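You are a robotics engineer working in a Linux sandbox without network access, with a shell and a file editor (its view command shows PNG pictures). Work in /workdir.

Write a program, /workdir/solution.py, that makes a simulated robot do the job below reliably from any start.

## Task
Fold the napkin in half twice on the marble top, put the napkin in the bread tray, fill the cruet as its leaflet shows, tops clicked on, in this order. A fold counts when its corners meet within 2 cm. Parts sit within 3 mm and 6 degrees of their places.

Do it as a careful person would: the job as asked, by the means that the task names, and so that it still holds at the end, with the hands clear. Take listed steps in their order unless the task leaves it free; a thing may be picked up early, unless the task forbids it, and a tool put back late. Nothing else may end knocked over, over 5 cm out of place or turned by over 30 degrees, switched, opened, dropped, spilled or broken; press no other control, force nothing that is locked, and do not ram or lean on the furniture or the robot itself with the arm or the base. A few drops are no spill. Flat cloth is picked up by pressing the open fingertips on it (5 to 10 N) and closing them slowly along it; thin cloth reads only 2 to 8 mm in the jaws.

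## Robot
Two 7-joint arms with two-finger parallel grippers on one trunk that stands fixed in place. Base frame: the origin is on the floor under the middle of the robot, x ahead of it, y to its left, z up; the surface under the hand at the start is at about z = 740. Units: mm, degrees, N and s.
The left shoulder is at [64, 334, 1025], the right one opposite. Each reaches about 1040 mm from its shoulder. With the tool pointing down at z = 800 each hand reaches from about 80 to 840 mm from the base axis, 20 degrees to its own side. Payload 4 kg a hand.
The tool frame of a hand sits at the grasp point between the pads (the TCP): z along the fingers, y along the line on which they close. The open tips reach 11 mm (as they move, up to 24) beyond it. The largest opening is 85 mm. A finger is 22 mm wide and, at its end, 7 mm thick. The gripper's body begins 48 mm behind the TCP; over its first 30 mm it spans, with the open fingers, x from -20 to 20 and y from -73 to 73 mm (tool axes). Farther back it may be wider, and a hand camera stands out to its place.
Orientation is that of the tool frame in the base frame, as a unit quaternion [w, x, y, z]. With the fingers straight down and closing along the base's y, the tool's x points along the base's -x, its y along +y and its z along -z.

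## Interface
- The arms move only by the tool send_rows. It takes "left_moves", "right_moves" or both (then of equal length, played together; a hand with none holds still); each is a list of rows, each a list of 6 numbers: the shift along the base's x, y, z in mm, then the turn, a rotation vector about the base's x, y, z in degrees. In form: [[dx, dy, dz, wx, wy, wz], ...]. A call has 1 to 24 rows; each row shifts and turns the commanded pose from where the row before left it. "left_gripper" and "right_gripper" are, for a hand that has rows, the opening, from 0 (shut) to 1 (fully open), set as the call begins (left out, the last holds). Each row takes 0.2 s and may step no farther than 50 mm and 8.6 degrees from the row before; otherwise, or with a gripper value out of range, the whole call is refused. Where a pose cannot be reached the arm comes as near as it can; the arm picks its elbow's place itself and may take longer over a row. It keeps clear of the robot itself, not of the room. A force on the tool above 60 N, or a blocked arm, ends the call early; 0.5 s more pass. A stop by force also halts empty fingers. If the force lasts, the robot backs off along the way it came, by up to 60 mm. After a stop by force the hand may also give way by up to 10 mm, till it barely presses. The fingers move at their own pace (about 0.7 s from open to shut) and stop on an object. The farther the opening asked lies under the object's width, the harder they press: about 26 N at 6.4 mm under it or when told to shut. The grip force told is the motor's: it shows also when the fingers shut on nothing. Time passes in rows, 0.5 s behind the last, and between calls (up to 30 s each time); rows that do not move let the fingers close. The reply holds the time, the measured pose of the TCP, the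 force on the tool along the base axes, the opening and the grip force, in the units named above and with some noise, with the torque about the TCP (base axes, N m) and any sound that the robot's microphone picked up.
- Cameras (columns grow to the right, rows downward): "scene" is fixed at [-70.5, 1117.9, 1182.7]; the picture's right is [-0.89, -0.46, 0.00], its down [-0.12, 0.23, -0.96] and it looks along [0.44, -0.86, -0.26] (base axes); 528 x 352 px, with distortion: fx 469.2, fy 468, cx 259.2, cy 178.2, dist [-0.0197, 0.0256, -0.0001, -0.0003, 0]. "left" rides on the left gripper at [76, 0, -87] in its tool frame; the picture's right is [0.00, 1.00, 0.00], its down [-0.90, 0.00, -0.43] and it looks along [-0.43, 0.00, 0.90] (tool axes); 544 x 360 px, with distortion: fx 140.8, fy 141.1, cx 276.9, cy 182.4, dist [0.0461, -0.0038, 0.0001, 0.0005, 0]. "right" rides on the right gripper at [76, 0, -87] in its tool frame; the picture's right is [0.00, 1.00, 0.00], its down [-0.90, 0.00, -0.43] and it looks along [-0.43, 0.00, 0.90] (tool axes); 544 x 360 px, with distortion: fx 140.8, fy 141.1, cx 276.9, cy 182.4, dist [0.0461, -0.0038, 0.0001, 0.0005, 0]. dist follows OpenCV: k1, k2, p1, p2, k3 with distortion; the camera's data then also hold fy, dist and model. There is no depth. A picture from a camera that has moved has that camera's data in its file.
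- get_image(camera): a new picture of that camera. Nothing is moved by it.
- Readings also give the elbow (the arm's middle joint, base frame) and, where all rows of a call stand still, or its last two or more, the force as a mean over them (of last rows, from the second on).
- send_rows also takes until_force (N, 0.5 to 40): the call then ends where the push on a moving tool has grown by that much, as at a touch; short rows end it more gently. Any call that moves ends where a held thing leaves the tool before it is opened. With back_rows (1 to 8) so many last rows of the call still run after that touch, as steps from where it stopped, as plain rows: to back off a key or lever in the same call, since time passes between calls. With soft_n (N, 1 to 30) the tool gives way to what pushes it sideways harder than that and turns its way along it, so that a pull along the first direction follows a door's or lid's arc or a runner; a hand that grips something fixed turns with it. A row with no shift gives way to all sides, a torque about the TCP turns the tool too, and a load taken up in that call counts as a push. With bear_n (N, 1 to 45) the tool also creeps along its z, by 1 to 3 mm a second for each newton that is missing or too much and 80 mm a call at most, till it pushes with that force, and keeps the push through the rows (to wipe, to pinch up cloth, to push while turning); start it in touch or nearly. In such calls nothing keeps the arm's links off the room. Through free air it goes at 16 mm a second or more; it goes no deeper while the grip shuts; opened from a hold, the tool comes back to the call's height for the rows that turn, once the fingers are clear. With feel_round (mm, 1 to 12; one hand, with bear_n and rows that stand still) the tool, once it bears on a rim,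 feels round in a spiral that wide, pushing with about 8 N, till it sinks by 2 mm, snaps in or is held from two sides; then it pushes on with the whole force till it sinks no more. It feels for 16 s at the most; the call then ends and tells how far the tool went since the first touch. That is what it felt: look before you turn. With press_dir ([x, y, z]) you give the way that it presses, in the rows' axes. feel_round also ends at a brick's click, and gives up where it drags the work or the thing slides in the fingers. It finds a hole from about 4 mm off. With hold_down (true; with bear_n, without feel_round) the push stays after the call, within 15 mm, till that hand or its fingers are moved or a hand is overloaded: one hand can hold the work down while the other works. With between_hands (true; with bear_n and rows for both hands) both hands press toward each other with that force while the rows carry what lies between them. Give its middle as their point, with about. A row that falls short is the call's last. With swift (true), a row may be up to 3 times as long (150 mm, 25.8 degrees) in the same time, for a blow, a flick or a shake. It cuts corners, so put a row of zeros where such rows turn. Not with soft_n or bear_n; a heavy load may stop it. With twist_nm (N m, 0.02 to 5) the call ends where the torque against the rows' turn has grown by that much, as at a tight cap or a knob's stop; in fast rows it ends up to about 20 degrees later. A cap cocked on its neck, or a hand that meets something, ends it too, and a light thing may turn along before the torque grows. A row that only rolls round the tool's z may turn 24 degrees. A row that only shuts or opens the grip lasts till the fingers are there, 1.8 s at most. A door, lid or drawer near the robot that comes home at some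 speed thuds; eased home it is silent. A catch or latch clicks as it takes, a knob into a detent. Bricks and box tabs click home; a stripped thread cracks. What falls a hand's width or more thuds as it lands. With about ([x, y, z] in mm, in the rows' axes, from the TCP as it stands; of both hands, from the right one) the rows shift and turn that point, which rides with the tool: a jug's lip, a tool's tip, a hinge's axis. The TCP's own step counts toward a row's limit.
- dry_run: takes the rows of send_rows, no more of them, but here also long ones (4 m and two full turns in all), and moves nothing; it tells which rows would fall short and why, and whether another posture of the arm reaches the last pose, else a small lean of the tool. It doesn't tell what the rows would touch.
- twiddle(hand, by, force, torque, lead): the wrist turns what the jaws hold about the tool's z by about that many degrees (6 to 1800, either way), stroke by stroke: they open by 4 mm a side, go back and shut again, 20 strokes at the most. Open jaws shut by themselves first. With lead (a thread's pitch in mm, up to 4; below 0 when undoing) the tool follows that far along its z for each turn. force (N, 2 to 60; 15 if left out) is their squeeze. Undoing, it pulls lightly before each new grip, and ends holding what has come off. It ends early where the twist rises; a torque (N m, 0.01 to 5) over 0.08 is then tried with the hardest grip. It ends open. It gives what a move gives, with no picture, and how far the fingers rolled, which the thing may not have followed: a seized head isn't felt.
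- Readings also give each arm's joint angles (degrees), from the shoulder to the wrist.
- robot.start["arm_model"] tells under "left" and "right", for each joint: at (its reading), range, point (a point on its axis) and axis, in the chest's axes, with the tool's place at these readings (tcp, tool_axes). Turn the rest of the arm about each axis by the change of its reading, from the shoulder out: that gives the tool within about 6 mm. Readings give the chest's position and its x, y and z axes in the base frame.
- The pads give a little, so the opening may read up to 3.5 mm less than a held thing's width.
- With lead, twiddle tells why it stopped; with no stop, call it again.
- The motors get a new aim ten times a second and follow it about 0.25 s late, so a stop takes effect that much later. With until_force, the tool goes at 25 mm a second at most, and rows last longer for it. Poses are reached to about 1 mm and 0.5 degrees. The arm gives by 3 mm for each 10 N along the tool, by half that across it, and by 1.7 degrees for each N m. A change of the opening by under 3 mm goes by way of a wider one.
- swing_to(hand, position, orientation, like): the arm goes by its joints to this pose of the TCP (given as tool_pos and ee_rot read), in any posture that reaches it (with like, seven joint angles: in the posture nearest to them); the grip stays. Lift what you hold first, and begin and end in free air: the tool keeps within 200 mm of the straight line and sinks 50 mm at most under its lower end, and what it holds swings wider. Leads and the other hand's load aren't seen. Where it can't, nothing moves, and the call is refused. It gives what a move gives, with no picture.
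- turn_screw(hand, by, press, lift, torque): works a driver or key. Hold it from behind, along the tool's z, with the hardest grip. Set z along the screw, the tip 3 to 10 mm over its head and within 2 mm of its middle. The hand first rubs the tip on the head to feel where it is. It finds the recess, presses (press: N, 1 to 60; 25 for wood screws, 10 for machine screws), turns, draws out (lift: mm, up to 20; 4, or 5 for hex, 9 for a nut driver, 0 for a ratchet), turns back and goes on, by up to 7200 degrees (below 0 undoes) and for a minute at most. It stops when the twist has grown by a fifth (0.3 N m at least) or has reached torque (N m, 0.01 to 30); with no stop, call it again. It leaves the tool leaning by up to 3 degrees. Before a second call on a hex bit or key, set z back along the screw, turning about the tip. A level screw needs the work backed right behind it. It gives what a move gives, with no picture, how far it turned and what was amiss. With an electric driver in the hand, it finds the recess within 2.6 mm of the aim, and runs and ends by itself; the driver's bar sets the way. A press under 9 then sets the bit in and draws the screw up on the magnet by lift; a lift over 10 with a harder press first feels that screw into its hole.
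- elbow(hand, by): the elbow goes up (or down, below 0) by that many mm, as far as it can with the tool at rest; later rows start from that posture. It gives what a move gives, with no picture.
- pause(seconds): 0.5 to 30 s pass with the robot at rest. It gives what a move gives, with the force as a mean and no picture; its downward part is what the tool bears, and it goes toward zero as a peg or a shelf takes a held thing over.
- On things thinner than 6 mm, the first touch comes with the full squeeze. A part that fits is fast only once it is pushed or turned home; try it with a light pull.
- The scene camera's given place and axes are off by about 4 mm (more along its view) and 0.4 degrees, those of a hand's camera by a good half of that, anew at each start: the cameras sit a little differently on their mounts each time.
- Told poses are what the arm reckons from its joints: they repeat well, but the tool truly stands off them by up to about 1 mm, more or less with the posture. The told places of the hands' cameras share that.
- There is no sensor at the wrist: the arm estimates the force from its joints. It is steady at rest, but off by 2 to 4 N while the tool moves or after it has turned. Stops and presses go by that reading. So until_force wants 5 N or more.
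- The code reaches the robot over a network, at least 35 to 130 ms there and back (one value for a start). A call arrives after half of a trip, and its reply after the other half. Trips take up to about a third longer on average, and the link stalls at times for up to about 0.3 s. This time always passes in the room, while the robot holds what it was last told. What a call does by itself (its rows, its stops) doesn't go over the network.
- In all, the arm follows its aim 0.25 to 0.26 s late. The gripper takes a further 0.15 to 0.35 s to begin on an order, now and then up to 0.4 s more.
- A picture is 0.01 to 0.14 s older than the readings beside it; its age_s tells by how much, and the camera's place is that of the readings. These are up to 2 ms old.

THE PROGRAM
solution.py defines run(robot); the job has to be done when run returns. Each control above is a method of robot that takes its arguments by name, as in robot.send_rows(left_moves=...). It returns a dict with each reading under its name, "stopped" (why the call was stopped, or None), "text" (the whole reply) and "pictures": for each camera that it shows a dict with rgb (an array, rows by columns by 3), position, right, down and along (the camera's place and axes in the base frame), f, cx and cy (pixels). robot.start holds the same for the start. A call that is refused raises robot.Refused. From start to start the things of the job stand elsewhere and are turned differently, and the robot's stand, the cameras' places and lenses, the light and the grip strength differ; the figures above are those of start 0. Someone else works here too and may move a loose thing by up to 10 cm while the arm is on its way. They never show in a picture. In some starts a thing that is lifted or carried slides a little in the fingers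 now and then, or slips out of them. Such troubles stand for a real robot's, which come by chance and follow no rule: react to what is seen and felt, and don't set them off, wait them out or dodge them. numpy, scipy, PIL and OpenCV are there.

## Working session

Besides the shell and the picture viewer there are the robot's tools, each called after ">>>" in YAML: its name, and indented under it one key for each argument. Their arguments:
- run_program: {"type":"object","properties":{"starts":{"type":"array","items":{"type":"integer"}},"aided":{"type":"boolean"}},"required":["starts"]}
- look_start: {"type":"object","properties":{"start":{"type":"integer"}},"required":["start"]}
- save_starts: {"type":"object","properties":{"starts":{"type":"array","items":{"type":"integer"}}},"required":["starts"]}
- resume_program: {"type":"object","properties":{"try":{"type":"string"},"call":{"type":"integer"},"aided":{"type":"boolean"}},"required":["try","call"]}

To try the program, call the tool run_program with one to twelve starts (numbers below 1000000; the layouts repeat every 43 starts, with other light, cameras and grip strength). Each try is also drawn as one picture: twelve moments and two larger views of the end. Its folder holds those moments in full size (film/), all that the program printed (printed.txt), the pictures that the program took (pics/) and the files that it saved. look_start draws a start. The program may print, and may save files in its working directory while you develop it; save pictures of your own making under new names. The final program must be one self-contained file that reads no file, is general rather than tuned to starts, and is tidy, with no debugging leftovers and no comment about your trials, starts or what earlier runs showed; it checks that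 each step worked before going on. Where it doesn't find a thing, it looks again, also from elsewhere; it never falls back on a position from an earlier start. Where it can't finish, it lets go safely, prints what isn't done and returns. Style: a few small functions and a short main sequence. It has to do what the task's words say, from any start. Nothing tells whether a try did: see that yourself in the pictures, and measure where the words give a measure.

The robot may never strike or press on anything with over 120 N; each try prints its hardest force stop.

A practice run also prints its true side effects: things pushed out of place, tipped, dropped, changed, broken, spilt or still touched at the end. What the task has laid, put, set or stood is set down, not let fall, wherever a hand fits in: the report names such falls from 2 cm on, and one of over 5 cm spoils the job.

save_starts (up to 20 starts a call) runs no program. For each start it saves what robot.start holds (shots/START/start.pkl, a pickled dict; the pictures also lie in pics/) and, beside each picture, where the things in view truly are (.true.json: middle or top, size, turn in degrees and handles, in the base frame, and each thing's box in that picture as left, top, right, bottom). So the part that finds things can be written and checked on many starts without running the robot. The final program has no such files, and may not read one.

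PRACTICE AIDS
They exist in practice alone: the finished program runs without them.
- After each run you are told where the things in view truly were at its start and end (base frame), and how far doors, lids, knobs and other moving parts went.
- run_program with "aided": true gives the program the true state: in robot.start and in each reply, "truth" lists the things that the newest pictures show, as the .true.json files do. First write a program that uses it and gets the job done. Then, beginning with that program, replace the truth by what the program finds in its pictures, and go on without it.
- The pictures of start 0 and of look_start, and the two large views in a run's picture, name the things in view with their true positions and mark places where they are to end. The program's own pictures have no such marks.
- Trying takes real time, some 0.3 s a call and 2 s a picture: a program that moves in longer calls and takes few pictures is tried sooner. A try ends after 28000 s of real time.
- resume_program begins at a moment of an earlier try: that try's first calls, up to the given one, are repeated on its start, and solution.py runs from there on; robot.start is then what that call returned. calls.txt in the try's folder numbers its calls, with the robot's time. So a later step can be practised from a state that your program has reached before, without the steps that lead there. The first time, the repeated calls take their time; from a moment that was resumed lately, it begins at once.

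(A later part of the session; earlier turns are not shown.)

```bash
cd /workdir && cat dev/job.py && cat dev/x5.py
```

```text
# ---------------------------------------------------------------- the scene

@lru_cache
def hand_points(gap):
    return np.vstack([box_points(box, 12 if box[2][0] > -150 else 30) for box in hand_boxes(gap)])


class Scene:
    """Where things were last seen; a part is known by the middle of its foot."""

    def __init__(self, rig):
        self.front, self.wall = find_marble(rig.picture("left"))
        self.wells = find_wells([rig.picture("right")], (self.front + 320, self.wall + 200), (120, 130))
        self.napkin, self.napkin_turn = np.tile((self.front + 280, self.wall + 560), (4, 1)), 0
        self.loose, self.seated = {}, {}

    def open_ground(self, spot):
        """The nearest place where the right hand can turn any way."""
        return np.array([np.clip(spot[0], self.front + 165, 580), max(spot[1], self.wall + 135), TRAVEL])

    def in_stand(self, points):
        """How far points lie outside the stand's outline."""
        sides = (self.wells[[2, 1], :2] - self.wells[0, :2]) / 66
        return abs((points[..., :2] - self.wells[:, :2].mean(0)) @ sides.T).max(-1) - STAND_SIDE / 2

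    def room(self, pose, gap, spared=(), load=np.zeros((0, 3))):
        """The least distance from the right hand and its load to what they must not touch, or to the end of reach."""
        points = pose[:3] + orientation(pose).apply(hand_points(gap))
        x, y, z = points.T
        sill = np.max([y - self.wall - 50, x - self.front - 60, 997 - z, z - 1050], axis=0)
        leaflet = 0.8 * (self.front + LEAFLET_FOOT - x) + 0.58 * (z - TABLE)
        stand = np.maximum(self.in_stand(points), z - STAND_TOP) + 9
        gaps = [y - self.wall - 3, sill, leaflet, stand, [spare_reach("right", pose)]]
        points = np.r_[points, load]
        z = points[:, 2]
        for part, foot in [*self.loose.items(), *self.seated.items()]:
            if part not in spared:
                radius = np.where(z > foot[2] + 85, 12, part.width / 2)
                gaps.append(np.maximum(distance(points, foot) - radius, z - foot[2] - part.height))
        return min(np.min(gap) for gap in gaps)


def travel(rig, scene, goal, **options):
    """Take the right hand over everything to a pose, by way of open ground if the straight way is tight."""
    stops = [np.r_[rig.aim["right"][:2], max(TRAVEL, rig.aim["right"][2]), rig.aim["right"][3:]], np.array(goal, float)]
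    if any(scene.room(pose, 60) < 3 for pose in np.linspace(*stops, 25)[1:-1]):
        stops[1:1] = [np.r_[scene.open_ground(pose), pose[3:]] for pose in stops]
    for pose in stops:
        if not np.allclose(pose, rig.aim["right"], atol=1.5) and rig.go("right", pose, **options):
            return False
        rig.unwind("right")
    return True


def look_round(rig, scene, aside=0):
    """Views of the right of the marble, where the cruet's parts are."""
    views = []
    for x, y in ((60, 120), (200, 120), (340, 120), (340, 290), (200, 290), (60, 290)):
        pose = within_reach("right", (scene.front + x - aside, scene.wall + y + aside, 900, -180, 0))
        rig.go("right", pose) if views else travel(rig, scene, pose, gap=85)
        views.append(rig.picture("right"))
        rig.unwind("right")
    return views


def take_stock(scene, views):
    """Find the stand, and the parts that aren't in it."""
    wells = find_wells(views, (scene.front + 280, scene.wall + 230), (170, 200))
    if wells is not None and (not scene.seated or distance(wells, scene.wells).max() > 3):
        scene.seated = {part: foot + (wells - scene.wells)[part.well] for part, foot in scene.seated.items()}
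        scene.wells = wells
    scene.loose = {}
    for part in [*scene.seated, *(part for part in VESSELS + TOPS if part not in scene.seated)]:
        if part not in scene.seated:
            points, scores = match(views, part, np.array([scene.front + 230, scene.wall + 295, TABLE]), (220, 275), 1.5)
            for foot in scene.loose.values():
                scores[distance(points, foot) < 30] = 0
            spot, score = best_cell(points, scores * (scene.in_stand(points) > 8))
            if score < SURE:
                continue
            scene.loose[part] = np.r_[spot, TABLE]
        views = [blot_out(view, part, {**scene.loose, **scene.seated}[part]) for view in views]


def survey(rig, scene, aside=0):
    take_stock(scene, look_round(rig, scene, aside))


def sightings(view, landmarks):
    """Where the rings on these parts seem to be; not a number for those that aren't seen."""
    feet = [pinpoint(view, part, foot, 16) for part, foot in landmarks]
    return np.array([np.full(3, np.nan) if foot is None else foot + part.height * UP
                     for foot, (part, _) in zip(feet, landmarks)])


def calibrate_right(rig, scene):
    """Sight the wells and then the parts from several sides, to learn how the right camera sits on its mount."""
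    if scene.wells is None:
        rig.go("right", (scene.front + 200, scene.wall + 220, 980, -180, 0))
        scene.wells = find_wells([rig.picture("right")], (scene.front + 280, scene.wall + 230), (130, 160))
    if scene.wells is None:
        raise GiveUp("the cruet stand is not in sight")
    x, y, _ = scene.wells.mean(0)
    x, y, views = min(x, 700), max(y, scene.wall + 135), []
    for pose in ((x, y, 890, -90, 0), (x, y, 890, -270, 0), (x - 90, y, 890, -180, 0), (x, y, 930, -180, 0)):
        rig.go("right", within_reach("right", pose))
        views.append(rig.picture("right"))
    views += look_round(rig, scene)
    for _ in range(2):
        landmarks = [*((WELL, well) for well in scene.wells), *scene.loose.items()]
        rig.camera_error["right"] = calibrate(views, [sightings(view, landmarks) for view in views])
        take_stock(scene, [corrected(view, rig.camera_error["right"]) for view in views[4:]])


# ---------------------------------------------------------------- handling the cruet's parts

OPENING = 16
SEARCH = [1.5 * heading(angle) for angle in range(0, 360, 60)] + [2.8 * heading(angle) for angle in range(0, 360, 30)]


def grip_pose(part, foot, yaw, lean):
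    """The pose in which the hand holds a part that stands upright on this foot point."""
    tilt = np.radians(lean)
    pad = foot + UP * (part.grip + 8 * np.cos(tilt) + 11 * abs(np.sin(tilt)))
    return np.r_[pad - orientation((0, 0, 0, yaw, lean)).apply(UP * (tip_length(part.width) - 8)), yaw, lean]


def look_pose(part, foot, yaw, lean):
    """The pose for a close look, with the fingertips just over the part."""
    return grip_pose(part, foot + (part.height - part.grip + 12) * UP, yaw, lean)


def way_up(scene, pose):
    """The two poses by which the hand leaves this one: straight up, and then on to the height of travel.

    A leaning hand is drawn back on the way, for the camera to see past it, or to miss the window sill.
    """
    by_sill = pose[4] < 0 and pose[0] < scene.front + 160
    knee, back = (830, 3 * pose[4]) if by_sill else (860, 2.2 * max(pose[4], 0))
    return np.r_[pose[:2], max(pose[2], knee), pose[3:]], np.r_[pose[:2] + back * heading(pose[3]), TRAVEL, pose[3:]]


def best_yaw(scene, part, foot, lean, spared):
    """The room round the hand, and the yaw that gives it, for holding a part at this foot point."""
    middle, gap, choices = bearing(foot - SHOULDER["right"]) - 180, part.width + OPENING, []
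    for yaw in range(int(middle) - 135, -44, 5):
        pose = grip_pose(part, foot, yaw, lean)
        way = [pose, look_pose(part, foot, yaw, lean), *np.linspace(*way_up(scene, pose), 5)]
        room = min(scene.room(step, gap, spared, rim(part, foot + step[:3] - pose[:3])) for step in way)
        choices.append((min(room, 20) - abs(yaw + 150) / 80, room, yaw))
    return max(choices)[1:]


def plan(scene, part, goal, spared):
    """The least lean, and the yaws at both ends, with which a part can be taken to its goal."""
    choices = []
    for lean in (0, -8, 8, -15, 15, -22, 22, -28, 28):
        (room, yaw), (goal_room, goal_yaw) = (best_yaw(scene, part, foot, lean, spared)
                                              for foot in (scene.loose[part], goal))
        choices.append((min(room, goal_room), lean, yaw, goal_yaw))
        if choices[-1][0] > 5:
            break
    return max(choices)[1:]


def descend(rig, scene, pose):
    """Bring the right hand over a pose and down to it. False if it touches anything."""
    knee = way_up(scene, pose)[0]
    knee[2] = max(pose[2], min(rig.aim["right"][2], knee[2]))
    return not (rig.go("right", knee, step=25) or rig.level(["right"], pose[2], step=5, until_force=12))


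def withdraw(rig, scene):
    """Lift the right hand out from among the parts."""
    knee, top = way_up(scene, rig.aim["right"])
    if not rig.go("right", knee, step=20):
        rig.go("right", top, step=25)


def holds(rig, part):
    return abs(rig.gap("right") - part.width) < 5


def pick(rig, scene, part, foot, yaw, lean):
    """Close in on a part, looking twice, and lift it. Returns its foot point in the tool frame, or None."""
    travel(rig, scene, way_up(scene, grip_pose(part, foot, yaw, lean))[1], gap=part.width + OPENING)
    for pose_for in (look_pose, grip_pose):
        foot = pinpoint(rig.picture("right"), part, foot)
        if foot is None or not descend(rig, scene, pose_for(part, foot, yaw, lean)):
            return None
    held = rig.rotation("right").inv().apply(foot - rig.position("right")) * [1, 0, 1]
    rig.shift(["right"], rows=4, gap=0)
    if not holds(rig, part):
        return None
    withdraw(rig, scene)
    return held


def carry(rig, scene, part, foot, yaw, lean):
    """Take a held part high over a foot point. False if it doesn't get there."""
    return travel(rig, scene, way_up(scene, grip_pose(part, foot, yaw, lean))[1]) and holds(rig, part)


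def offset(rig, point, spot):
    """From a spot to a point that rides with the right tool."""
    return rig.position("right") + rig.rotation("right").apply(point) - spot


def lower(rig, scene, point, spot, force):
    """Lower a point that rides with the tool straight onto a spot, till it pushes. False if it is stopped far above."""
    pose = rig.aim["right"]
    if not descend(rig, scene, np.r_[spot + 28 * UP - orientation(pose).apply(point), pose[3:]]):
        return False
    rig.shift(["right"], np.clip(-offset(rig, point, spot)[:2], -6, 6), rows=2)
    rig.shift(["right"], rise=-32 - 0.6 * force, step=2.3, until_force=force)
    return True


def let_go(rig, scene, part):
    rig.shift(["right"], rows=3, gap=part.width + OPENING)
    if rig.aim["right"][2] < TRAVEL - 5:
        withdraw(rig, scene)


def set_down(rig, scene, part, held, foot, yaw, lean):
    """Stand a held part on the marble."""
    carry(rig, scene, part, foot, yaw, lean)
    if rig.gap("right") > 5:
        lower(rig, scene, held, foot, 9)
    let_go(rig, scene, part)


def sight(rig, scene, part):
    """The foot point where a held part belongs in the stand, as seen now, or None."""
    spot = pinpoint(rig.picture("right"), WELL if part in VESSELS else VESSELS[part.well], scene.wells[part.well])
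    return None if spot is None else spot + part.seat * UP


def insert(rig, scene, part, held, foot):
    """Set a held part on its seat, feeling round for the way in. True if it has gone in."""
    snaps = rig.snaps
    if not lower(rig, scene, held, foot, 6):
        return False
    centre = rig.aim["right"][:2].copy()
    for aside in SEARCH:
        if offset(rig, held, foot)[2] < 9:
            break
        rig.shift(["right"], rise=4)
        rig.go("right", centre + aside)
        rig.shift(["right"], rise=-22, step=2.3, until_force=6)
    if part in TOPS or offset(rig, held, foot)[2] > 4:
        rig.shift(["right"], rows=2, feel_round=4, bear_n=22 if part in TOPS else 10, press_dir=[0, 0, -1])
    return rig.snaps > snaps or offset(rig, held, foot)[2] < (4 if part in TOPS else 9)


def press(rig, scene, part, foot):
    """Press a top home with the shut fingertips. True if it is down."""
    tips, top = tip_length(0) * UP, foot + UP * (part.height + 11 * abs(np.sin(np.radians(rig.aim["right"][4]))))
    rig.shift(["right"], rows=3, gap=0)
    down = lower(rig, scene, tips, top, 30) and abs(offset(rig, tips, top)[2]) < 4
    rig.shift(["right"], rise=20, rows=2)
    return down


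def fit(rig, scene, part):
    """One try at putting a vessel in its well, or a top on its vessel. If it fails, the part is put back."""
    origin, seat, snaps = scene.loose[part], scene.wells[part.well] + part.seat * UP, rig.snaps
    lean, yaw, seat_yaw = plan(scene, part, seat, (part, VESSELS[part.well]))
    held = pick(rig, scene, part, origin, yaw, lean)
    foot = sight(rig, scene, part) if held is not None and carry(rig, scene, part, seat, seat_yaw, lean) else None
    if foot is not None and insert(rig, scene, part, held, foot):
        let_go(rig, scene, part)
        if part in VESSELS or rig.snaps > snaps or press(rig, scene, part, foot):
            scene.seated[part] = foot
            del scene.loose[part]
            return True
        held = pick(rig, scene, part, foot + 4 * UP, seat_yaw, lean)
    if held is None:
        let_go(rig, scene, part)
    else:
        set_down(rig, scene, part, held, origin, yaw, lean)
    return False


def fill_cruet(rig, scene):
    survey(rig, scene)
    for part in VESSELS + TOPS:
        for attempt in range(6):
            if part in scene.loose and fit(rig, scene, part):
                break
            survey(rig, scene, 12 * attempt)
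        else:
            raise GiveUp("the " + part.name + " is not in its place")
    travel(rig, scene, HOME["right"])


def park(rig, scene, part):
    """Stand a part on free ground, away from the napkin."""
    points = grid((scene.front + 230, scene.wall + 220), (170, 130), TABLE, 10)
    free = np.min([scene.in_stand(points) + 20, scene.napkin[:, 1].min() - points[..., 1],
                   *(distance(points, foot) for foot in scene.loose.values())], axis=0)
    goal = np.r_[best_cell(points, np.minimum(free, 100) - distance(points, scene.loose[part]) / 20)[0], TABLE]
    lean, yaw, goal_yaw = plan(scene, part, goal, [part])
    held = pick(rig, scene, part, scene.loose[part], yaw, lean)
    if held is None:
        let_go(rig, scene, part)
    else:
        set_down(rig, scene, part, held, goal, goal_yaw, lean)


# ---------------------------------------------------------------- the napkin

# A fold pinches an edge with these hands, each that far in from its side, and carries it to the opposite edge.
Fold = namedtuple("Fold", "turn hands gap inset press short aside release sweep_gap sweep_height")
FOLDS = (Fold(0, {"left": 58, "right": 58}, 38, 14, 739.1, 26, 0, 771, 20, 747),
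         Fold(-90, {"left": 70}, 42, 17, 737.1, 38, 1, 775, 22, 751))
INWARD = {"left": -1, "right": 1}
TRAY_WALL = 83  # from the tray's middle to the TCP, with a finger against the inside of its wall
INTO_TRAY = ((-150, 860), (-100, 830), (56, 800), (76, 773))  # along its diagonal, and height


def overview(rig, scene, hand):
    """Look down on the whole napkin."""
    spot, seen = scene.napkin.mean(0), None
    for attempt in range(5):
        rig.go(hand, within_reach(hand, (spot[0], spot[1] - 25, 985, -90, 0)), gap=85)
        view = rig.picture(hand)
        cloth = find_cloth([view])
        if not len(cloth):
            spot = (scene.front + 150 + 70 * attempt, scene.wall + 560)
            continue
        seen, (scene.napkin, scene.napkin_turn) = view, outline(cloth, scene.napkin_turn)
        if distance(scene.napkin.mean(0), spot) < 25:
            break
        spot = scene.napkin.mean(0)
    if seen is None:
        raise GiveUp("the napkin is not in sight")
    return seen


def calibrate_left(rig, scene):
    """Compare the napkin's corners as both cameras see them, to learn how the left one sits."""
    known, view = scene.napkin, overview(rig, scene, "left")
    if distance(known, scene.napkin).max() < 20:
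        rig.camera_error["left"] = calibrate([view], [np.c_[scene.napkin, [TABLE + 2] * 4]], known)
        scene.napkin = known


def needed_pull(scene):
    """How far the napkin must be drawn in during the first fold, for both arms to reach its far right corner."""
    ahead, left = heading(scene.napkin_turn), heading(scene.napkin_turn + 90)
    for pull in range(0, 120, 10):
        spot = scene.napkin[3] - (55 + pull) * ahead + 55 * left
        if min(spare_reach("right", np.r_[spot + 16 * ahead, 800, 0, 0]),
               spare_reach("left", np.r_[spot - 70 * ahead, 800, 0, 0])) > 5:
            break
    return pull


def hinders(scene, foot):
    """Whether a vessel stands where the napkin or a hand will be during the folds."""
    ahead, left = (heading(scene.napkin_turn + side) @ (foot[:2] - scene.napkin[2]) for side in (0, 90))
    pull = needed_pull(scene)
    return ahead > -max(70, pull + 20) and left > -26 or ahead > 90 - pull and left > -85


def clear_napkin(rig, scene):
    """Move away the vessels that stand on the napkin or where the hands will be."""
    for attempt in range(6):
        in_way = [part for part in VESSELS if part in scene.loose and hinders(scene, scene.loose[part])]
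        if not in_way:
            return
        park(rig, scene, in_way[0])
        survey(rig, scene, 10 * attempt)
        travel(rig, scene, HOME["right"])
        overview(rig, scene, "right")
    raise GiveUp("the napkin is not clear")


def hover(rig, scene, poses_for):
    """Bring hands over the napkin till they are where its corners, as seen from there, want them."""
    for _ in range(3):
        poses = poses_for(scene.napkin)
        rig.move({hand: within_reach(hand, pose) for hand, pose in poses.items()})
        before, cloth = scene.napkin, find_cloth([rig.picture(hand) for hand in poses])
        scene.napkin = np.array([corner(cloth, scene.napkin_turn + quarter) for quarter in range(0, 360, 90)])
        if distance(before, scene.napkin).min() < 12:
            break
    return poses_for(scene.napkin)


def have_cloth(rig, hands):
    return all(rig.gap(hand) > 0.9 for hand in hands)


def pinch(rig, poses, gap, press, still=False):
    """Press the open fingertips on the cloth, shut them along it and lift a little. True if each hand has it.

    With still, the hand moves along as it shuts, so that the finger on the cloth's side stays where it is.
    """
    rig.move({hand: np.r_[pose[:2], 870, pose[3:]] for hand, pose in poses.items()}, gap=gap)
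    rig.level(poses, 768 + tip_length(gap))
    if rig.level(poses, 747 + tip_length(gap), step=5, until_force=12):
        return False
    for opening, rows in zip(np.linspace(gap, 0, 4), (3, 2, 2, 3)):
        rig.move({hand: np.r_[pose[:2] + still * (gap - opening) / 2 * heading(pose[3] + 90), press + tip_length(opening)]
                  for hand, pose in poses.items()}, rows=rows, gap=opening)
    rig.shift(poses, rows=2)
    apart = 6 * (len(poses) - 1)
    rig.move({hand: rig.aim[hand][:3] + np.r_[apart * INWARD[hand] * heading(pose[3]), 20]
              for hand, pose in poses.items()}, rows=3)
    return have_cloth(rig, poses)


def release(rig, hands, gap):
    rig.shift(hands, rows=3, gap=gap)
    rig.level(hands, TRAVEL)


def fold(rig, scene, way, pull):
    """One try at folding the napkin in half. If a hand loses it, it is laid back."""
    turn = scene.napkin_turn + way.turn
    along, left = heading(turn), heading(turn + 90)
    insets = dict(way.hands)

    def pinches(corners):
        near = dict(zip(BOTH, np.roll(corners, -way.turn // 90, axis=0)[1:3]))
        return {hand: np.r_[near[hand] + way.inset * along + INWARD[hand] * inset * left, TRAVEL, turn - 90, 0]
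                for hand, inset in insets.items()}

    for _ in range(4):
        poses = hover(rig, scene, pinches)
        if pinch(rig, poses, way.gap, way.press, len(insets) == 1):
            break
        if rig.state["stopped"] and "right" in insets:
            insets["right"] += 22
        release(rig, insets, way.gap)
    else:
        raise GiveUp("the napkin can't be pinched")
    rig.shift(insets, rise=110, step=15)
    if pull and have_cloth(rig, insets):
        rig.shift(insets, -pull * along, step=12)
    if not have_cloth(rig, insets):
        lay_down(rig, {hand: rig.aim[hand][:2] - 80 * along for hand in insets}, way.release)
        return release(rig, insets, way.gap)
    cloth = find_cloth([rig.picture(hand) for hand in insets])
    cloth = cloth[(cloth - rig.aim["left"][:2]) @ along > 90]
    far = {"left": corner(cloth, turn), "right": corner(cloth, turn - 90)}
    goals = {hand: far[hand] + (INWARD[hand] * inset + way.aside) * left - way.short * along
             for hand, inset in insets.items()}
    if len(goals) == 2:
        spread = ((goals["left"] - goals["right"]) @ left - distance(*(rig.aim[hand] for hand in BOTH))) / 2
        goals = {hand: goal + INWARD[hand] * spread * left for hand, goal in goals.items()}
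    lay_down(rig, goals, way.release)
    sweep(rig, insets, 42 * along, way.sweep_gap, way.sweep_height)
    rig.level(insets, 900)


def lay_down(rig, goals, z):
    share = np.arange(1, 17)[:, None] / 16
    forward, down = np.sin(share * np.pi / 2), (1 - np.cos(share * np.pi)) / 2
    rig.follow({hand: rig.aim[hand] + forward * np.r_[goal - rig.aim[hand][:2], 0, 0, 0]
                + down * np.r_[0, 0, z - rig.aim[hand][2], 0, 0] for hand, goal in goals.items()})


def sweep(rig, hands, way, gap, height):
    """Let go, and stroke the cloth's edge flat with the fingertips."""
    rig.shift(hands, rows=3, gap=gap)
    rig.level(hands, height + tip_length(gap), rows=2)
    rig.shift(hands, way, rows=8)
    rig.shift(hands, rise=30, rows=3)


def edge_lengths(scene):
    """The lengths of the napkin's left, near, right and far edge."""
    return distance(scene.napkin, np.roll(scene.napkin, -1, axis=0))


def fold_napkin(rig, scene):
    for way in FOLDS:
        before = edge_lengths(scene)
        halved = before / np.roll([2, 1, 2, 1], way.turn // 90)
        for _ in range(3):
            fold(rig, scene, way, 0 if way.turn else needed_pull(scene))
            rig.go("right", HOME["right"])
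            overview(rig, scene, "left")
            if abs(edge_lengths(scene) - before).max() > 35:
                break
        if abs(edge_lengths(scene) - halved).max() > 28:
            raise GiveUp("the napkin's corners don't meet")


def find_tray(rig, scene):
    """Look for the tray, and again from straight above it."""
    spot, reach = (scene.front + 260, 290), (200, 130)
    for attempt in range(4):
        rig.go("left", within_reach("left", (spot[0], spot[1] - 70, 1000, -90, 0)), gap=85)
        found, score, turn = find_square([rig.picture("left")], spot, reach, TRAY_TOP, TRAY_SIDE, ORANGE)
        if score > SURE and distance(found, spot) < 25:
            return found, turn
        spot = found if score > SURE else (scene.front + 160 + 100 * attempt, 290)
    raise GiveUp("the bread tray is not in sight")


def tray_gap(scene, middle, turn):
    """The least distance of the tray from the napkin's left edge."""
    wall = middle + TRAY_SIDE / 2 * np.array([heading(turn + side) + share * heading(turn + side + 90)
                                              for side in range(0, 360, 90) for share in np.linspace(-1, 1, 21)])
    beside = wall[abs((wall - scene.napkin.mean(0)) @ heading(scene.napkin_turn)) < 160]
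    return np.min((beside - scene.napkin[0]) @ heading(scene.napkin_turn + 90), initial=100)


def tug(rig, scene):
    """Draw the napkin a little to the right, by the far end of its right edge."""
    ahead, left = heading(scene.napkin_turn), heading(scene.napkin_turn + 90)
    pose = within_reach("right", np.r_[scene.napkin[3] - 45 * ahead + 14 * left, TRAVEL, scene.napkin_turn - 180, 0])
    rig.go("right", pose)
    if pinch(rig, {"right": pose}, 38, 739.1):
        rig.shift(["right"], -20 * left, step=3)
    release(rig, ["right"], 20)
    rig.go("right", HOME["right"])


def make_room(rig, scene):
    """Slide the tray a little aside if no finger fits between it and the napkin; if that clings, tug it free."""
    for attempt in range(3):
        middle, turn = find_tray(rig, scene)
        gap = tray_gap(scene, middle, turn)
        if gap > (12 if attempt else 30):
            return
        way = scene.napkin_turn + 90 + (turn - scene.napkin_turn + 45) % 90 - 45
        slide = 0 if attempt else min((35 - gap) / (heading(way) @ heading(scene.napkin_turn + 90)), 35)
        rig.go("left", np.r_[middle + 45 * heading(way), 860, way - 180, 0], gap=50)
        if not rig.level(["left"], 757 + tip_length(50), step=10, until_force=15):
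            rig.shift(["left"], (TRAY_WALL - 45 + slide) * heading(way), step=4)
            if attempt:
                tug(rig, scene)
            rig.shift(["left"], -10 * heading(way), rise=10)
        rig.level(["left"], TRAVEL)
        overview(rig, scene, "left")
    raise GiveUp("the napkin is caught on the tray")


def draw_into_tray(rig, scene):
    """Draw the napkin by its closed corner over the rim, along a diagonal of the tray. Returns where the tray is."""
    middle, turn = find_tray(rig, scene)

    def pinches(corners):
        return {"left": np.r_[corners[1] - 11 * heading(scene.napkin_turn + 135), TRAVEL, scene.napkin_turn - 135, 0]}

    if not pinch(rig, hover(rig, scene, pinches), 46, 736, True):
        release(rig, ["left"], 46)
        return middle, turn
    rig.shift(["left"], rise=80, step=15)
    diagonal = (turn + 45) % 90 + 90 * (middle[0] < scene.napkin[:, 0].mean() + 30 and middle[0] < 620)
    diagonal += 90 * (diagonal < 20) - 90 * (diagonal > 165)
    lean = 0
    for along, z in INTO_TRAY:
        pose = np.r_[middle + along * heading(diagonal), z, diagonal - 270, lean]
        while spare_reach("left", pose) < 5 and pose[4] < 25:
            pose[4] = lean = lean + 2
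        rig.go("left", pose, step=12)
        if (along, z) == INTO_TRAY[0]:
            found, score, _ = find_square([rig.picture("left")], middle, 110, TRAY_TOP, TRAY_SIDE, ORANGE)
            middle = found if score > SURE and distance(found, middle) > 12 else middle
    rig.shift(["left"], rows=3, gap=30)
    rig.shift(["left"], rise=60, rows=3)
    scene.napkin = scene.napkin - scene.napkin.mean(0) + middle
    return middle, turn


def put_in_tray(rig, scene):
    for _ in range(4):
        middle, turn = draw_into_tray(rig, scene)
        overview(rig, scene, "left")
        if abs((scene.napkin - middle) @ heading(np.array([turn, turn + 90]))).max() < TRAY_SIDE / 2 + 25:
            return rig.go("left", HOME["left"])
        if distance(scene.napkin.mean(0), middle) < TRAY_SIDE / 2:
            break
    raise GiveUp("the napkin is not in the tray")


# ---------------------------------------------------------------- the job

def get_ready(rig):
    """Find everything, learn how the cameras sit and make room round the napkin."""
    for hand in BOTH:
        rig.swing(hand, HOME[hand], HOME_JOINTS[hand])
    scene = Scene(rig)
    calibrate_right(rig, scene)
    travel(rig, scene, HOME["right"])
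    overview(rig, scene, "right")
    clear_napkin(rig, scene)
    rig.go("right", HOME["right"])
    calibrate_left(rig, scene)
    make_room(rig, scene)
    clear_napkin(rig, scene)
    rig.go("left", (rig.aim["left"][0], scene.napkin[1, 1]))
    return scene


def let_all_go(rig):
    """Set down what the hands hold, and lift them clear."""
    for hand in BOTH:
        rig.sync(hand)
        if rig.state[hand + "_grasp_force"] > 5:
            rig.level([hand], TABLE + tip_length(0) + 5, step=5, until_force=8)
            rig.shift([hand], rows=3, gap=rig.gap(hand) + OPENING)
        rig.level([hand], max(TRAVEL, rig.aim[hand][2]))


def run(robot):
    rig = Rig(robot)
    steps = {fold_napkin: "folding the napkin", put_in_tray: "putting it in the tray", fill_cruet: "filling the cruet"}
    try:
        scene = get_ready(rig)
        for step in list(steps):
            step(rig, scene)
            del steps[step]
    except (GiveUp, robot.Refused) as reason:
        print(f"Not done: {', '.join(steps.values())} ({reason})")
        let_all_go(rig)
def rep(n,rig):
    rig.picture('left'); c=own(); print(n,rig.aim['left'],'dir %.0f'%bearing(rig.position('left')-c[2]),naperr(rig.aim['left'][3]+135,P4)[:4])
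def run(robot):
    rig=Rig(robot)
    for h in BOTH: rig.sync(h)
    scene=Scene.__new__(Scene); rig.picture('left'); scene.front=T['marble top']['top'][0]-350 if 'marble top' in T else 293; scene.wall=-500
    scene.napkin=np.tile(tc('napkin')[:2],(4,1)); scene.napkin_turn=0
    overview(rig,scene,'left')
    middle, turn = find_tray(rig, scene)
    def pinches(corners):
        return {"left": np.r_[corners[1] - 11 * heading(scene.napkin_turn + 135), TRAVEL, scene.napkin_turn - 135, 0]}
    pinch(rig, hover(rig, scene, pinches), 46, 736, True)
    rig.shift(["left"], rise=80, step=15); rep('lifted',rig)
    diagonal = (turn + 45) % 90 + 90 * (middle[0] < scene.napkin[:, 0].mean() + 30 and middle[0] < 620)
    diagonal += 90 * (diagonal < 20) - 90 * (diagonal > 165)
    pose=rig.aim['left'].copy()
    for along, z in WAY:
        if along==WAY[0][0] and diagonal>90: along=-150
        goal=np.r_[middle + along * heading(diagonal), z]
        poses=[]
        for spot in np.linspace(pose[:3],goal,min(24,int(np.linalg.norm(goal-pose[:3])/11)+1)+1)[1:]:
            tail=pose[:2]-TAIL*heading(pose[3]+270)
            pose=np.r_[spot,bearing(spot[:2]-tail)-270,pose[4]]
            pose[4]+=2*(spare_reach('left',pose)<8)
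            poses.append(pose)
        rig.follow({'left':poses}); rep(along,rig)
    rig.shift(["left"], rows=3, gap=30)
    rig.shift(["left"], rise=60, rows=3); rep('done',rig); print('diag',diagonal,'off',tc('napkin')[:2]-tc('bread tray')[:2])
    scene.napkin = scene.napkin - scene.napkin.mean(0) + middle
    overview(rig,scene,'left')
WAY=((-240,860),(-150,850),(-100,830),(0,810),(56,800),(76,773)); TAIL=100
```

```bash
cd /workdir && cat dev/see.py && cat dev/dbg.py && cat mk.py ed.py sm.py nf.py
```

```text
# ---------------------------------------------------------------- pictures

def corrected(view, error):
    """The view with its camera shifted and turned by this error, given in the tool's axes."""
    shift, turn = view["tool"][1].apply(np.reshape(error, (2, 3)))
    return dict(view, position=view["position"] + shift,
                axes=Rotation.from_rotvec(turn, degrees=True).apply(view["axes"]))


def project(view, points):
    """Where these points lie in the picture, in pixels."""
    x, y, z = np.moveaxis((points - view["position"]) @ view["axes"].T, -1, 0)
    x, y = x / np.maximum(z, 1), y / np.maximum(z, 1)
    k1, k2, p1, p2, k3 = view["dist"]
    r = np.minimum(x * x + y * y, 6)
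    gain = 1 + r * (k1 + r * (k2 + r * k3))
    return np.stack([view["cx"] + view["f"] * (x * gain + 2 * p1 * x * y + p2 * (r + 2 * x * x)),
                     view["cy"] + view["fy"] * (y * gain + 2 * p2 * x * y + p1 * (r + 2 * y * y))], -1)


def hand_boxes(gap):
    """The hand as boxes in the tool frame, by their spans along x, y and z; the first five can hide things."""
    half, tip = gap / 2, tip_length(gap)
    boxes = [((-11, 11), (side * half, side * (half + 9)), (tip - 42, tip)) for side in (-1, 1)]
    boxes += [((-19, 19), (side * half, side * (half / 1.5 + 45)), (-90, tip - 40)) for side in (-1, 1)]
    return boxes + [((-20, 20), (-45, 45), (-90, -48)), ((-38, 38), (-38, 38), (-140, -85)),
                    ((-64, -36), (-29, 29), (-130, -80)), ((38, 98), (-16, 16), (-140, -80)),
                    ((-45, 75), (-45, 45), (-175, -140)), ((-45, 45), (-45, 45), (-360, -175))]


def box_points(box, step):
    sides = [np.linspace(a, b, int(abs(b - a) / step) + 2) for a, b in box]
    return np.stack(np.meshgrid(*sides), -1).reshape(-1, 3)


def prepare(view):
    """Add a mask of what the hand leaves free, and tones: log brightness, redness and blueness, white being zero."""
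    free = np.pad(np.ones(np.array(view["rgb"].shape[:2]) - 4, "f4"), 2)
    position, rotation = view["tool"]
    for box in hand_boxes(view["gap"])[:5]:
        outline = project(view, position + rotation.apply(box_points(box, 30)))
        cv2.fillConvexPoly(free, cv2.convexHull(outline.astype("i4")), 0)
    log = np.log(view["rgb"].astype("f4") + 6)
    tone = np.dstack([log.mean(-1), log[..., 0] - log[..., 1], log[..., 2] - log[..., 1]])
    white = (tone[..., 0] >= np.percentile(tone[..., 0], 60)) & (np.abs(tone[..., 1:]).max(-1) < 0.35)
    return dict(view, tone=tone - np.median(tone[white], axis=0), free=cv2.erode(free, np.ones((3, 3))))


def grid(centre, reach, z, step):
    """A level grid of points, indexed [x, y]."""
    sides = [c + step * np.arange(-int(r / step), int(r / step) + 1) for c, r in zip(centre, np.broadcast_to(reach, 2))]
    return np.stack(np.meshgrid(*sides, [z], indexing="ij"), -1)[:, :, 0]


def overlay(views, points, feature, *arguments):
    """A feature of the tones on a level grid, averaged over the views; near views count most."""
    layers, weights = [], []
    for view in views:
        pixels = project(view, points).astype("f4")
        layers.append(feature(cv2.remap(view["tone"], pixels, None, cv2.INTER_CUBIC), *arguments))
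        far = np.linalg.norm(points - view["position"], axis=-1) / 260
        weights.append(cv2.remap(view["free"], pixels, None, cv2.INTER_NEAREST) / (1 + far ** 6))
    return sum(layer * weight for layer, weight in zip(layers, weights)) / (sum(weights) + 1e-3)


def slope(layer, step):
    along_x, along_y = np.gradient(cv2.GaussianBlur(layer, (0, 0), 0.5 / step), step, axis=(0, 1))
    return along_x + 1j * along_y


def edges(tone, step):
    """The direction across each edge as a doubled angle; faint edges count less."""
    slopes = slope(tone * np.float32([1, 0.6, 0.6]), step)
    return (slopes ** 2).sum(-1) / ((abs(slopes) ** 2).sum(-1) + 0.06 ** 2)


def brightening(tone, step):
    """The direction in which the red channel gets brighter."""
    slopes = slope(tone @ np.float32([1, 2 / 3, -1 / 3]), step)
    return slopes / np.hypot(abs(slopes), 0.06)


def shine(tone, step):
    """How far the brightest spot nearby stands out, from 0 to 1."""
    near = (int(24 / step),) * 2
    return np.clip(2 * (cv2.dilate(tone[..., 0], np.ones(near)) - cv2.blur(tone[..., 0], near)), 0, 1)


def likeness(tone, hue):
    """How well the tones match a hue, from 0 to 1."""
    colour = tone[..., 1] + 1j * tone[..., 2]
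    vivid = np.clip(abs(colour) / 0.12 - 0.8, 0, 1)
    if hue is GREY:
        return 1 - vivid
    return vivid * np.exp(-(np.angle(colour * np.exp(-1j * np.radians(hue)), deg=True) / 18) ** 4)


def correlate(layer, kernel):
    """The mean agreement of a layer with a kernel laid on each of its cells."""
    kernel = kernel / abs(kernel).sum()
    return sum(cv2.filter2D(part(layer).astype("f4"), -1, part(kernel).astype("f4"), borderType=cv2.BORDER_CONSTANT)
               for part in (np.real, np.imag))


def cells(reach, step):
    """The cells of a kernel, as complex numbers."""
    return grid((0, 0), reach, 0, step) @ [1, 1j, 0]


def ring(at, radius, blur, winding):
    return np.exp(-((abs(at) - radius) / blur) ** 2 + 1j * winding * np.angle(at))


def best_cell(points, scores):
    return points[np.unravel_index(np.argmax(scores), scores.shape)][:2], float(scores.max())


def calibrate(views, sightings, known=None):
    """A camera's error: the one with which landmarks sighted in these views agree, or lie at their known places."""
    def misses(error):
        spots = []
        for view, points in zip(views, sightings):
            true = corrected(view, error)
            rays = (points - view["position"]) @ view["axes"].T @ true["axes"]
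            spots.append(true["position"][:2] + rays[:, :2] * (points[:, 2:] - true["position"][2]) / rays[:, 2:])
        spots = np.ma.masked_invalid(spots)
        apart = (spots - spots.mean(0)) / 0.3 if known is None else spots - known
        return np.r_[apart.filled(0).ravel(), error / [2.5, 2.5, 4, 0.25, 0.25, 0.25]]
    return least_squares(misses, np.zeros(6), loss="soft_l1", f_scale=2).x


# ---------------------------------------------------------------- finding things

RED, BROWN, ORANGE, YELLOW, GREEN, GREY = -8, -35, -50, -77, -107, None
WALL_TO_EDGE, LEAFLET_FOOT = 957, 460
STAND_SIDE, STAND_TOP, WELL_FLOOR, TRAY_SIDE, TRAY_TOP = 132, 762, 746, 198, 775

# Height and radius are those of the ring that shows a part from above. Grip is the height of the fingertips on it,
# seat that of its foot over the floor of its well.
Part = namedtuple("Part", "name hue well width height radius grip seat")
VESSELS = [Part("cheese pot", YELLOW, 0, 40, 54, 14, 20, 0), Part("chilli pot", RED, 1, 40, 54, 14, 20, 0),
           Part("salt shaker", GREY, 2, 40, 70, 14, 30, 0), Part("oil bottle", GREEN, 3, 40, 102, 5.2, 40, 0)]
TOPS = [Part("cheese pot lid", YELLOW, 0, 41, 13, 20, 1.5, 46), Part("chilli pot lid", RED, 1, 41, 13, 20, 1.5, 46),
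        Part("shaker top", GREY, 2, 41, 15.3, 19, 1.5, 62), Part("bottle cap", GREEN, 3, 24, 16, 11.7, 1.5, 90)]
WELL = Part("well", BROWN, None, 42, 14.7, 21, None, 0)
WELLS = np.array([-33 - 33j, -33 + 33j, 33 - 33j, 33 + 33j])  # about the stand's middle, as on the leaflet
SURE = 0.22


def find_marble(view):
    """The x of the marble's front edge, and the y of the wall, reckoned from its left edge, where the wood begins."""
    points = grid((350, 150), (250, 250), TABLE, 2.5)
    brightness = overlay([view], points, lambda tone: tone[..., 0])
    front = points[2 + np.argmax(np.median(brightness[4:] - brightness[:-4], axis=1)), 0, 0]
    points = grid((front + 280, 400), (260, 140), TABLE, 2.5)
    warmth = overlay([view], points, lambda tone: tone[..., 1] - tone[..., 2])
    return front, points[0, 2 + np.argmax(np.median(warmth[:, 4:] - warmth[:, :-4], axis=0)), 1] - WALL_TO_EDGE


def find_square(views, centre, reach, z, side, hue, wells=()):
    """The middle, score and turn (under 90 degrees) of a coloured square with round wells."""
    points = grid(centre, np.add(reach, side * 0.7), z, 2)
    lines, colour, found = overlay(views, points, edges, 2), overlay(views, points, likeness, hue), []
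    for turn in range(0, 90, 2):
        spin = complex(*heading(turn))
        at = cells(side * 0.75, 2) / spin
        out = np.maximum(abs(at.real), abs(at.imag)) - side / 2
        outline, face = np.exp(-(out / 2.5) ** 2) * np.sign(abs(at.real) - abs(at.imag)) + 0j, out < 0
        for well in wells:
            outline += ring(at - well, WELL.radius, 2.5, 2)
            face &= abs(at - well) > WELL.radius
        scores = np.maximum(correlate(lines, outline * spin ** 2), 0) * correlate(colour, 1.0 * face)
        found.append((*best_cell(points, scores), turn))
    return max(found, key=lambda square: square[1])


def find_wells(views, centre, reach):
    """The middles of the stand's wells at their floors, told apart by their colours, or None."""
    middle, score, turn = find_square(views, centre, reach, STAND_TOP, STAND_SIDE, BROWN, WELLS)
    ways = [WELLS * complex(*heading(turn + quarter)) + complex(*middle) for quarter in range(0, 360, 90)]
    ways = [np.c_[wells.real, wells.imag, [WELL_FLOOR] * 4] for wells in ways]

    def agreement(wells):
        return sum(overlay(views, grid(well, 8, WELL_FLOOR, 2), likeness, vessel.hue).mean()
                   for vessel, well in zip(VESSELS, wells))
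    return max(ways, key=agreement) if score > SURE / 2 else None


def match(views, part, foot, reach, step):
    """A grid round a foot point, and how well the part's top shows over each of its cells."""
    points = grid(foot, np.add(reach, 30), foot[2] + part.height, step)
    at, blur = cells(28, step), 0.8 + step / 2
    kernel = ring(at, part.radius, blur, 2)
    if part in TOPS and len(views) == 1:  # on the camera's side the outline is that of the foot
        to_camera = views[0]["position"] - foot
        aside, sunk = complex(*to_camera[:2]), part.height / to_camera[2]
        below = ring(at - aside * sunk, part.width / 2 * (1 - sunk), blur, 2)
        kernel = kernel + below * ((at * aside.conjugate()).real > 0)
    scores = correlate(overlay(views, points, edges, step), kernel)
    if part in VESSELS:  # from the shade inside the mouth it gets brighter on the lip, and darker beyond
        kernel = ring(at, part.radius, blur, 1) - 0.6 * (part.radius > 10) * ring(at, part.radius + 3.4, blur, 1)
        scores = 0.35 * scores + 0.65 * correlate(overlay(views, points, brightening, step), kernel)
    if part is not WELL:
        colour = correlate(overlay(views, points, likeness, part.hue), 1.0 * (abs(at) < max(part.radius, 9)))
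        scores *= np.clip(1.5 * colour, 0, 1)
    if part in TOPS and part.hue is GREY:
        scores *= overlay(views, points, shine, step)
    inner = (slice(int(30 / step), -int(30 / step)),) * 2
    return points[inner], scores[inner]


def rim(part, foot):
    """Points round the foot of a part."""
    return np.c_[heading(np.arange(0, 360, 30)).T * (part.width / 2 - 2), np.zeros(12)] + foot


def blot_out(view, part, foot):
    """The view without a part that is known, so that it isn't taken for another."""
    outline = project(view, np.r_[rim(part, foot), rim(part, foot + part.height * UP)])
    return dict(view, free=cv2.fillConvexPoly(view["free"].copy(), cv2.convexHull(outline.astype("i4")), 0))


def pinpoint(view, part, foot, reach=8):
    """The exact foot point of a part that stands about here, or None."""
    points, scores = match([view], part, foot, reach, 0.4)
    weights = np.maximum(scores - 0.93 * scores.max(), 0)
    return np.r_[np.average(points[..., :2], (0, 1), weights), foot[2]] if scores.max() > SURE else None


def find_cloth(views, z=TABLE + 2):
    """The level cells that the napkin covers."""
    points = grid((580, 110), (380, 420), z, 1.5)
    blue = overlay(views, points, lambda tone: tone[..., 2] - tone[..., 1]) > 0.42
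    _, labels, sizes, _ = cv2.connectedComponentsWithStats(cv2.morphologyEx(
        blue.astype("u1"), cv2.MORPH_OPEN, np.ones((3, 3))))
    areas = np.r_[1000, sizes[1:, cv2.CC_STAT_AREA]]
    return points[(labels == np.argmax(areas)) & (labels > 0)][:, :2]


def corner(cloth, angle):
    """Where the edges that face this way and a quarter turn further meet."""
    if not len(cloth):
        raise GiveUp("the napkin is not in sight")
    sides = np.array([heading(angle), heading(angle + 90)])
    near = distance(cloth, cloth[np.argmax(cloth @ sides.sum(0))]) < 45
    return (cloth[near] @ sides.T).max(0) @ sides


def outline(cloth, angle=0):
    """The napkin's corners (far left, near left, near right, far right) and its turn, which is near this angle."""
    turn = cv2.minAreaRect(cloth.astype("f4"))[2]
    turn = angle + (turn - angle + 45) % 90 - 45
    corners = np.array([corner(cloth, turn + quarter) for quarter in range(0, 360, 90)])
    ahead, left = [1, -1, -1, 1] @ corners, [1, 1, -1, -1] @ corners
    return corners, bearing(ahead + [left[1], -left[0]])

# ---- dev hooks
import pickle,time,functools,os,builtins
_log=open('log.txt','w')
def print(*a,**k): builtins.print(*a,**k,file=_log,flush=True)
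np.set_printoptions(precision=1,suppress=True,linewidth=200)
T={}; _n=[0]; RG=[None]
_call,_pic,_init=Rig.call,Rig.picture,Rig.__init__
def note(r):
    for t in r.get('truth') or []: T[t['name']]=t
def call(s,c,**k):
    r=_call(s,c,**k); note(r)
    if r['stopped'] and 'as was asked' not in r['stopped'] and 'it sank' not in r['stopped']: print('  #STOP',r['clock'],r['stopped'][8:130],r['right_tool_pos'])
    for l in r['text'].split('\n'):
        if not l.startswith(('left','right','clock','chest','truth','stop','hardest','head pan')): print('  #TXT',r['clock'],l[:200])
    return r
def pic(s,h):
    v=_pic(s,h); _n[0]+=1
    pickle.dump(({k:x for k,x in v.items() if k not in('tone','free')},dict(T),h,s.state['clock']),open(f'p{_n[0]:03d}.pkl','wb'))
    return v
class _R:
    def __init__(s,r): s.r=r; s.start=r.start; s.Refused=r.Refused
    def __getattr__(s,n): return getattr(s.r,n)
    def get_image(s,**k): r=s.r.get_image(**k); note(r); return r
def init(s,robot): _init(s,_R(robot)); note(robot.start); RG[0]=s
Rig.call,Rig.picture,Rig.__init__=call,pic,init
def after(name):
    def deco(f):
        g=globals()[name]
        def w(*a,**k):
            r=g(*a,**k)
            try: f(r,*a,**k)
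            except Exception as e: print('  #dbg',name,repr(e))
            return r
        globals()[name]=w
    return deco
def now(): return '%3d p%02d'%(RG[0].state['clock'],_n[0])
def tc(n): return np.array(T[n]['centre']) if n in T else np.full(3,np.nan)
def own(): return np.array(T['napkin']['own_corners'])
def naperr(turn,pairs):
    if 'napkin' not in T: return ''
    c=own(); M=np.array([np.r_[heading(turn),0],np.r_[heading(turn+90),0],UP])
    return [np.round(M@(c[i]-c[j])).astype(int).tolist() for i,j in pairs],'max',int(max(np.linalg.norm(c[i]-c[j]) for i,j in (pairs if len(pairs)==2 else [(i,j) for i in range(4) for j in range(i)]))),T['napkin']['top_z'],T['napkin']['lies_open']
P4=((1,2),(0,2),(3,2))
@after('calibrate')
def _(r,views,sightings,known=None): print(now(),'cal',np.round(r,2).tolist(),'nan',int(np.isnan(sightings).sum()/3))
@after('take_stock')
def _(r,scene,views): print(now(),'survey',[('%.1f'%distance(scene.loose[p],tc(p.name)) if p in scene.loose else p.name) for p in VESSELS+TOPS if p not in scene.seated],'stand %.1f'%distance(scene.wells.mean(0),tc('cruet stand')))
@after('overview')
def _(r,rig,scene,hand): print(now(),'overview',hand,'sides',distance(scene.napkin,np.roll(scene.napkin,-1,0)),'turn %.1f'%scene.napkin_turn)
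@after('pinch')
def _(r,rig,poses,*a): print(now(),'pinch',r,[rig.gap(h) for h in poses])
@after('fold')
def _(r,rig,scene,way,pull=0): print(now(),'FOLD pull',pull,*naperr(scene.napkin_turn,((0,3),(1,2)) if way.turn==0 else P4))
@after('draw_into_tray')
def _(r,rig,scene): print(now(),'TRAY',rig.aim['left'][3:],*naperr(rig.aim['left'][3]+135,P4),'off',tc('napkin')[:2]-tc('bread tray')[:2])
@after('find_tray')
def _(r,rig,scene): print(now(),'tray',r[0]-tc('bread tray')[:2],(r[1]-T['tray']['yaw']+45)%90-45 if T else '')
@after('plan')
def _(r,scene,part,goal,spared): print(now(),'plan',part.name,r,'room %.0f %.0f'%(best_yaw(scene,part,scene.loose[part],r[0],spared)[0],best_yaw(scene,part,goal,r[0],spared)[0]))
@after('pinpoint')
def _(r,view,part,foot,reach=8):
    if reach<10: print('     pin',part.name,'%.2f'%match([view],part,foot,reach,.4)[1].max(),None if r is None else (r[:2]-foot[:2],(r-tc(part.name))[:2] if part.name in T else ''))
@after('pick')
def _(r,rig,scene,part,*a): PART[0]=part; print(now(),'pick',r,rig.gap('right'),*inhand(rig,part))
PART=[None]
def inhand(rig,part):
    if part.name not in T: return ''
    t=T[part.name]; return 'true',rig.rotation('right').inv().apply(tc(part.name)-t['size'][2]/2*UP-rig.position('right')),t['tilt']
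@after('sight')
def _(r,rig,scene,part): print(now(),'sight',*inhand(rig,part))
@after('lower')
def _(r,rig,scene,point,spot,force): print(now(),'lower',r,force,offset(rig,point,spot),rig.state['right_contact_force'],*inhand(rig,PART[0]))
@after('insert')
def _(r,rig,scene,part,held,foot): print(now(),'insert',r,offset(rig,held,foot),*inhand(rig,part))
@after('press')
def _(r,rig,scene,part,foot): t=T[part.name]; print(now(),'PRESS',r,t['foot_top_z'],t['tilt'])
@after('let_go')
def _(r,rig,scene,part):
    if part.name in T: t=T[part.name]; print(now(),'LEFT',part.name,t['centre'],t['foot_top_z'],t['tilt'])
@after('fit')
def _(r,rig,scene,part): print(now(),'FIT',part.name,r)
START=int(os.getcwd().split('start')[-1].split('_')[0])
_tr=open('trace.txt','w'); _call2=Rig.call; _k=[0]
def call2(s,c,**k):
    r=_call2(s,c,**k)
    h='right' if 'right_moves' in k or k.get('hand')=='right' else 'left'
    builtins.print('%.1f'%r['clock'],c[:5],h[0],len(k.get(h+'_moves',[])),{a:b for a,b in k.items() if not a.endswith(('moves','hand','like','position','orientation'))},np.array(r[h+'_tool_pos']),s.aim.get(h,np.zeros(5))[3:],'F',np.array(r[h+'_contact_force']),'E',np.array(r[h+'_elbow']).astype(int),'J',np.array(r[h+'_joint angles']).astype(int),'g',r[h+'_finger_gap'],(r['stopped'] or '')[:110],file=_tr,flush=True)
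    return r
Rig.call=call2

@after('find_square')
def _(r,views,centre,reach,z,*a):
    if z==TRAY_TOP and np.all(np.array(reach)==110): print(now(),'RELOOK %.2f'%r[1],r[0]-tc('bread tray')[:2])
@after('tray_gap')
def _(r,*a): print(now(),'gap %.0f'%r)
import sys
open('solution.py','w').write('\n\n'.join(open('dev/'+f+'.py').read().rstrip('\n')+'\n' for f in sys.argv[1:]))
def edit(f,pairs):
    f='dev/'+f+'.py'; s=open(f).read()
    for a,b in pairs:
        if isinstance(a,tuple):
            i=s.index(a[0]); j=s.index(a[1],i); s=s[:i]+b+s[j:]
        else:
            assert s.count(a)==1,(a,s.count(a)); s=s.replace(a,b)
    open(f,'w').write(s)
import sys,re
from ds import *
for R in [r for p in sys.argv[1:] for r in runs(p+'_*')]:
    t=open(R+'/log.txt').read()
    L=t.split('\n'); n=int(R.split('start')[1])
    print('== %d L%d'%(n,n%43),'folds',[re.search(r'max (\d+)',l).group(1) for l in L if ' FOLD ' in l or ' TRAY ' in l],'off',[l.split('off')[1] for l in L if ' TRAY ' in l],'gap',[l.split()[-1] for l in L if ' gap ' in l],'pins',sum(' pinch ' in l for l in L),'snaps',t.count('snap'),'surveys',t.count(' survey '))
    last=''
    for l in L:
        if ' plan ' in l: last=l.split('plan')[1]
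        if re.search(r'False|None|PRESS|Not done|#STOP|#dbg',l) or ('#TXT' in l and 'snap' not in l): print('   ',l.strip()[:130],'<'+last[:40] if 'FIT' in l or 'PRESS' in l else '')
import re,sys
from ds import *
F=[]
for R in [r for p in sys.argv[1:] for r in runs(p+'_*')]:
    L=open(R+'/log.txt').read().split('\n'); n=int(R.split('start')[1])
    f=[l for l in L if ' FOLD ' in l]; t=[l for l in L if ' TRAY ' in l]
    if len(f)<2 or not t: continue
    g=lambda l:np.array(eval(re.search(r'\[\[.*\]\]',l).group(0))); m=lambda l:int(re.search(r'max (\d+)',l).group(1))
    yaw,lean=[float(x) for x in re.search(r'TRAY \[(.*?)\]',t[-1]).group(1).split()]
    F.append(g(f[1]).ravel())
    print(R[6:9],'%3d L%2d'%(n,n%43),'f1 %2d'%m(f[0]),'f2 %2d'%m(f[1]),str(g(f[1]).tolist()).replace(' ','').ljust(34),'diag %3d lean %2d'%(yaw+270,lean),'tray %2d'%m(t[-1]),str(g(t[-1]).tolist()).replace(' ','').ljust(36),t[-1].split('off')[1])
print(np.mean(F,0),np.std(F,0))
```

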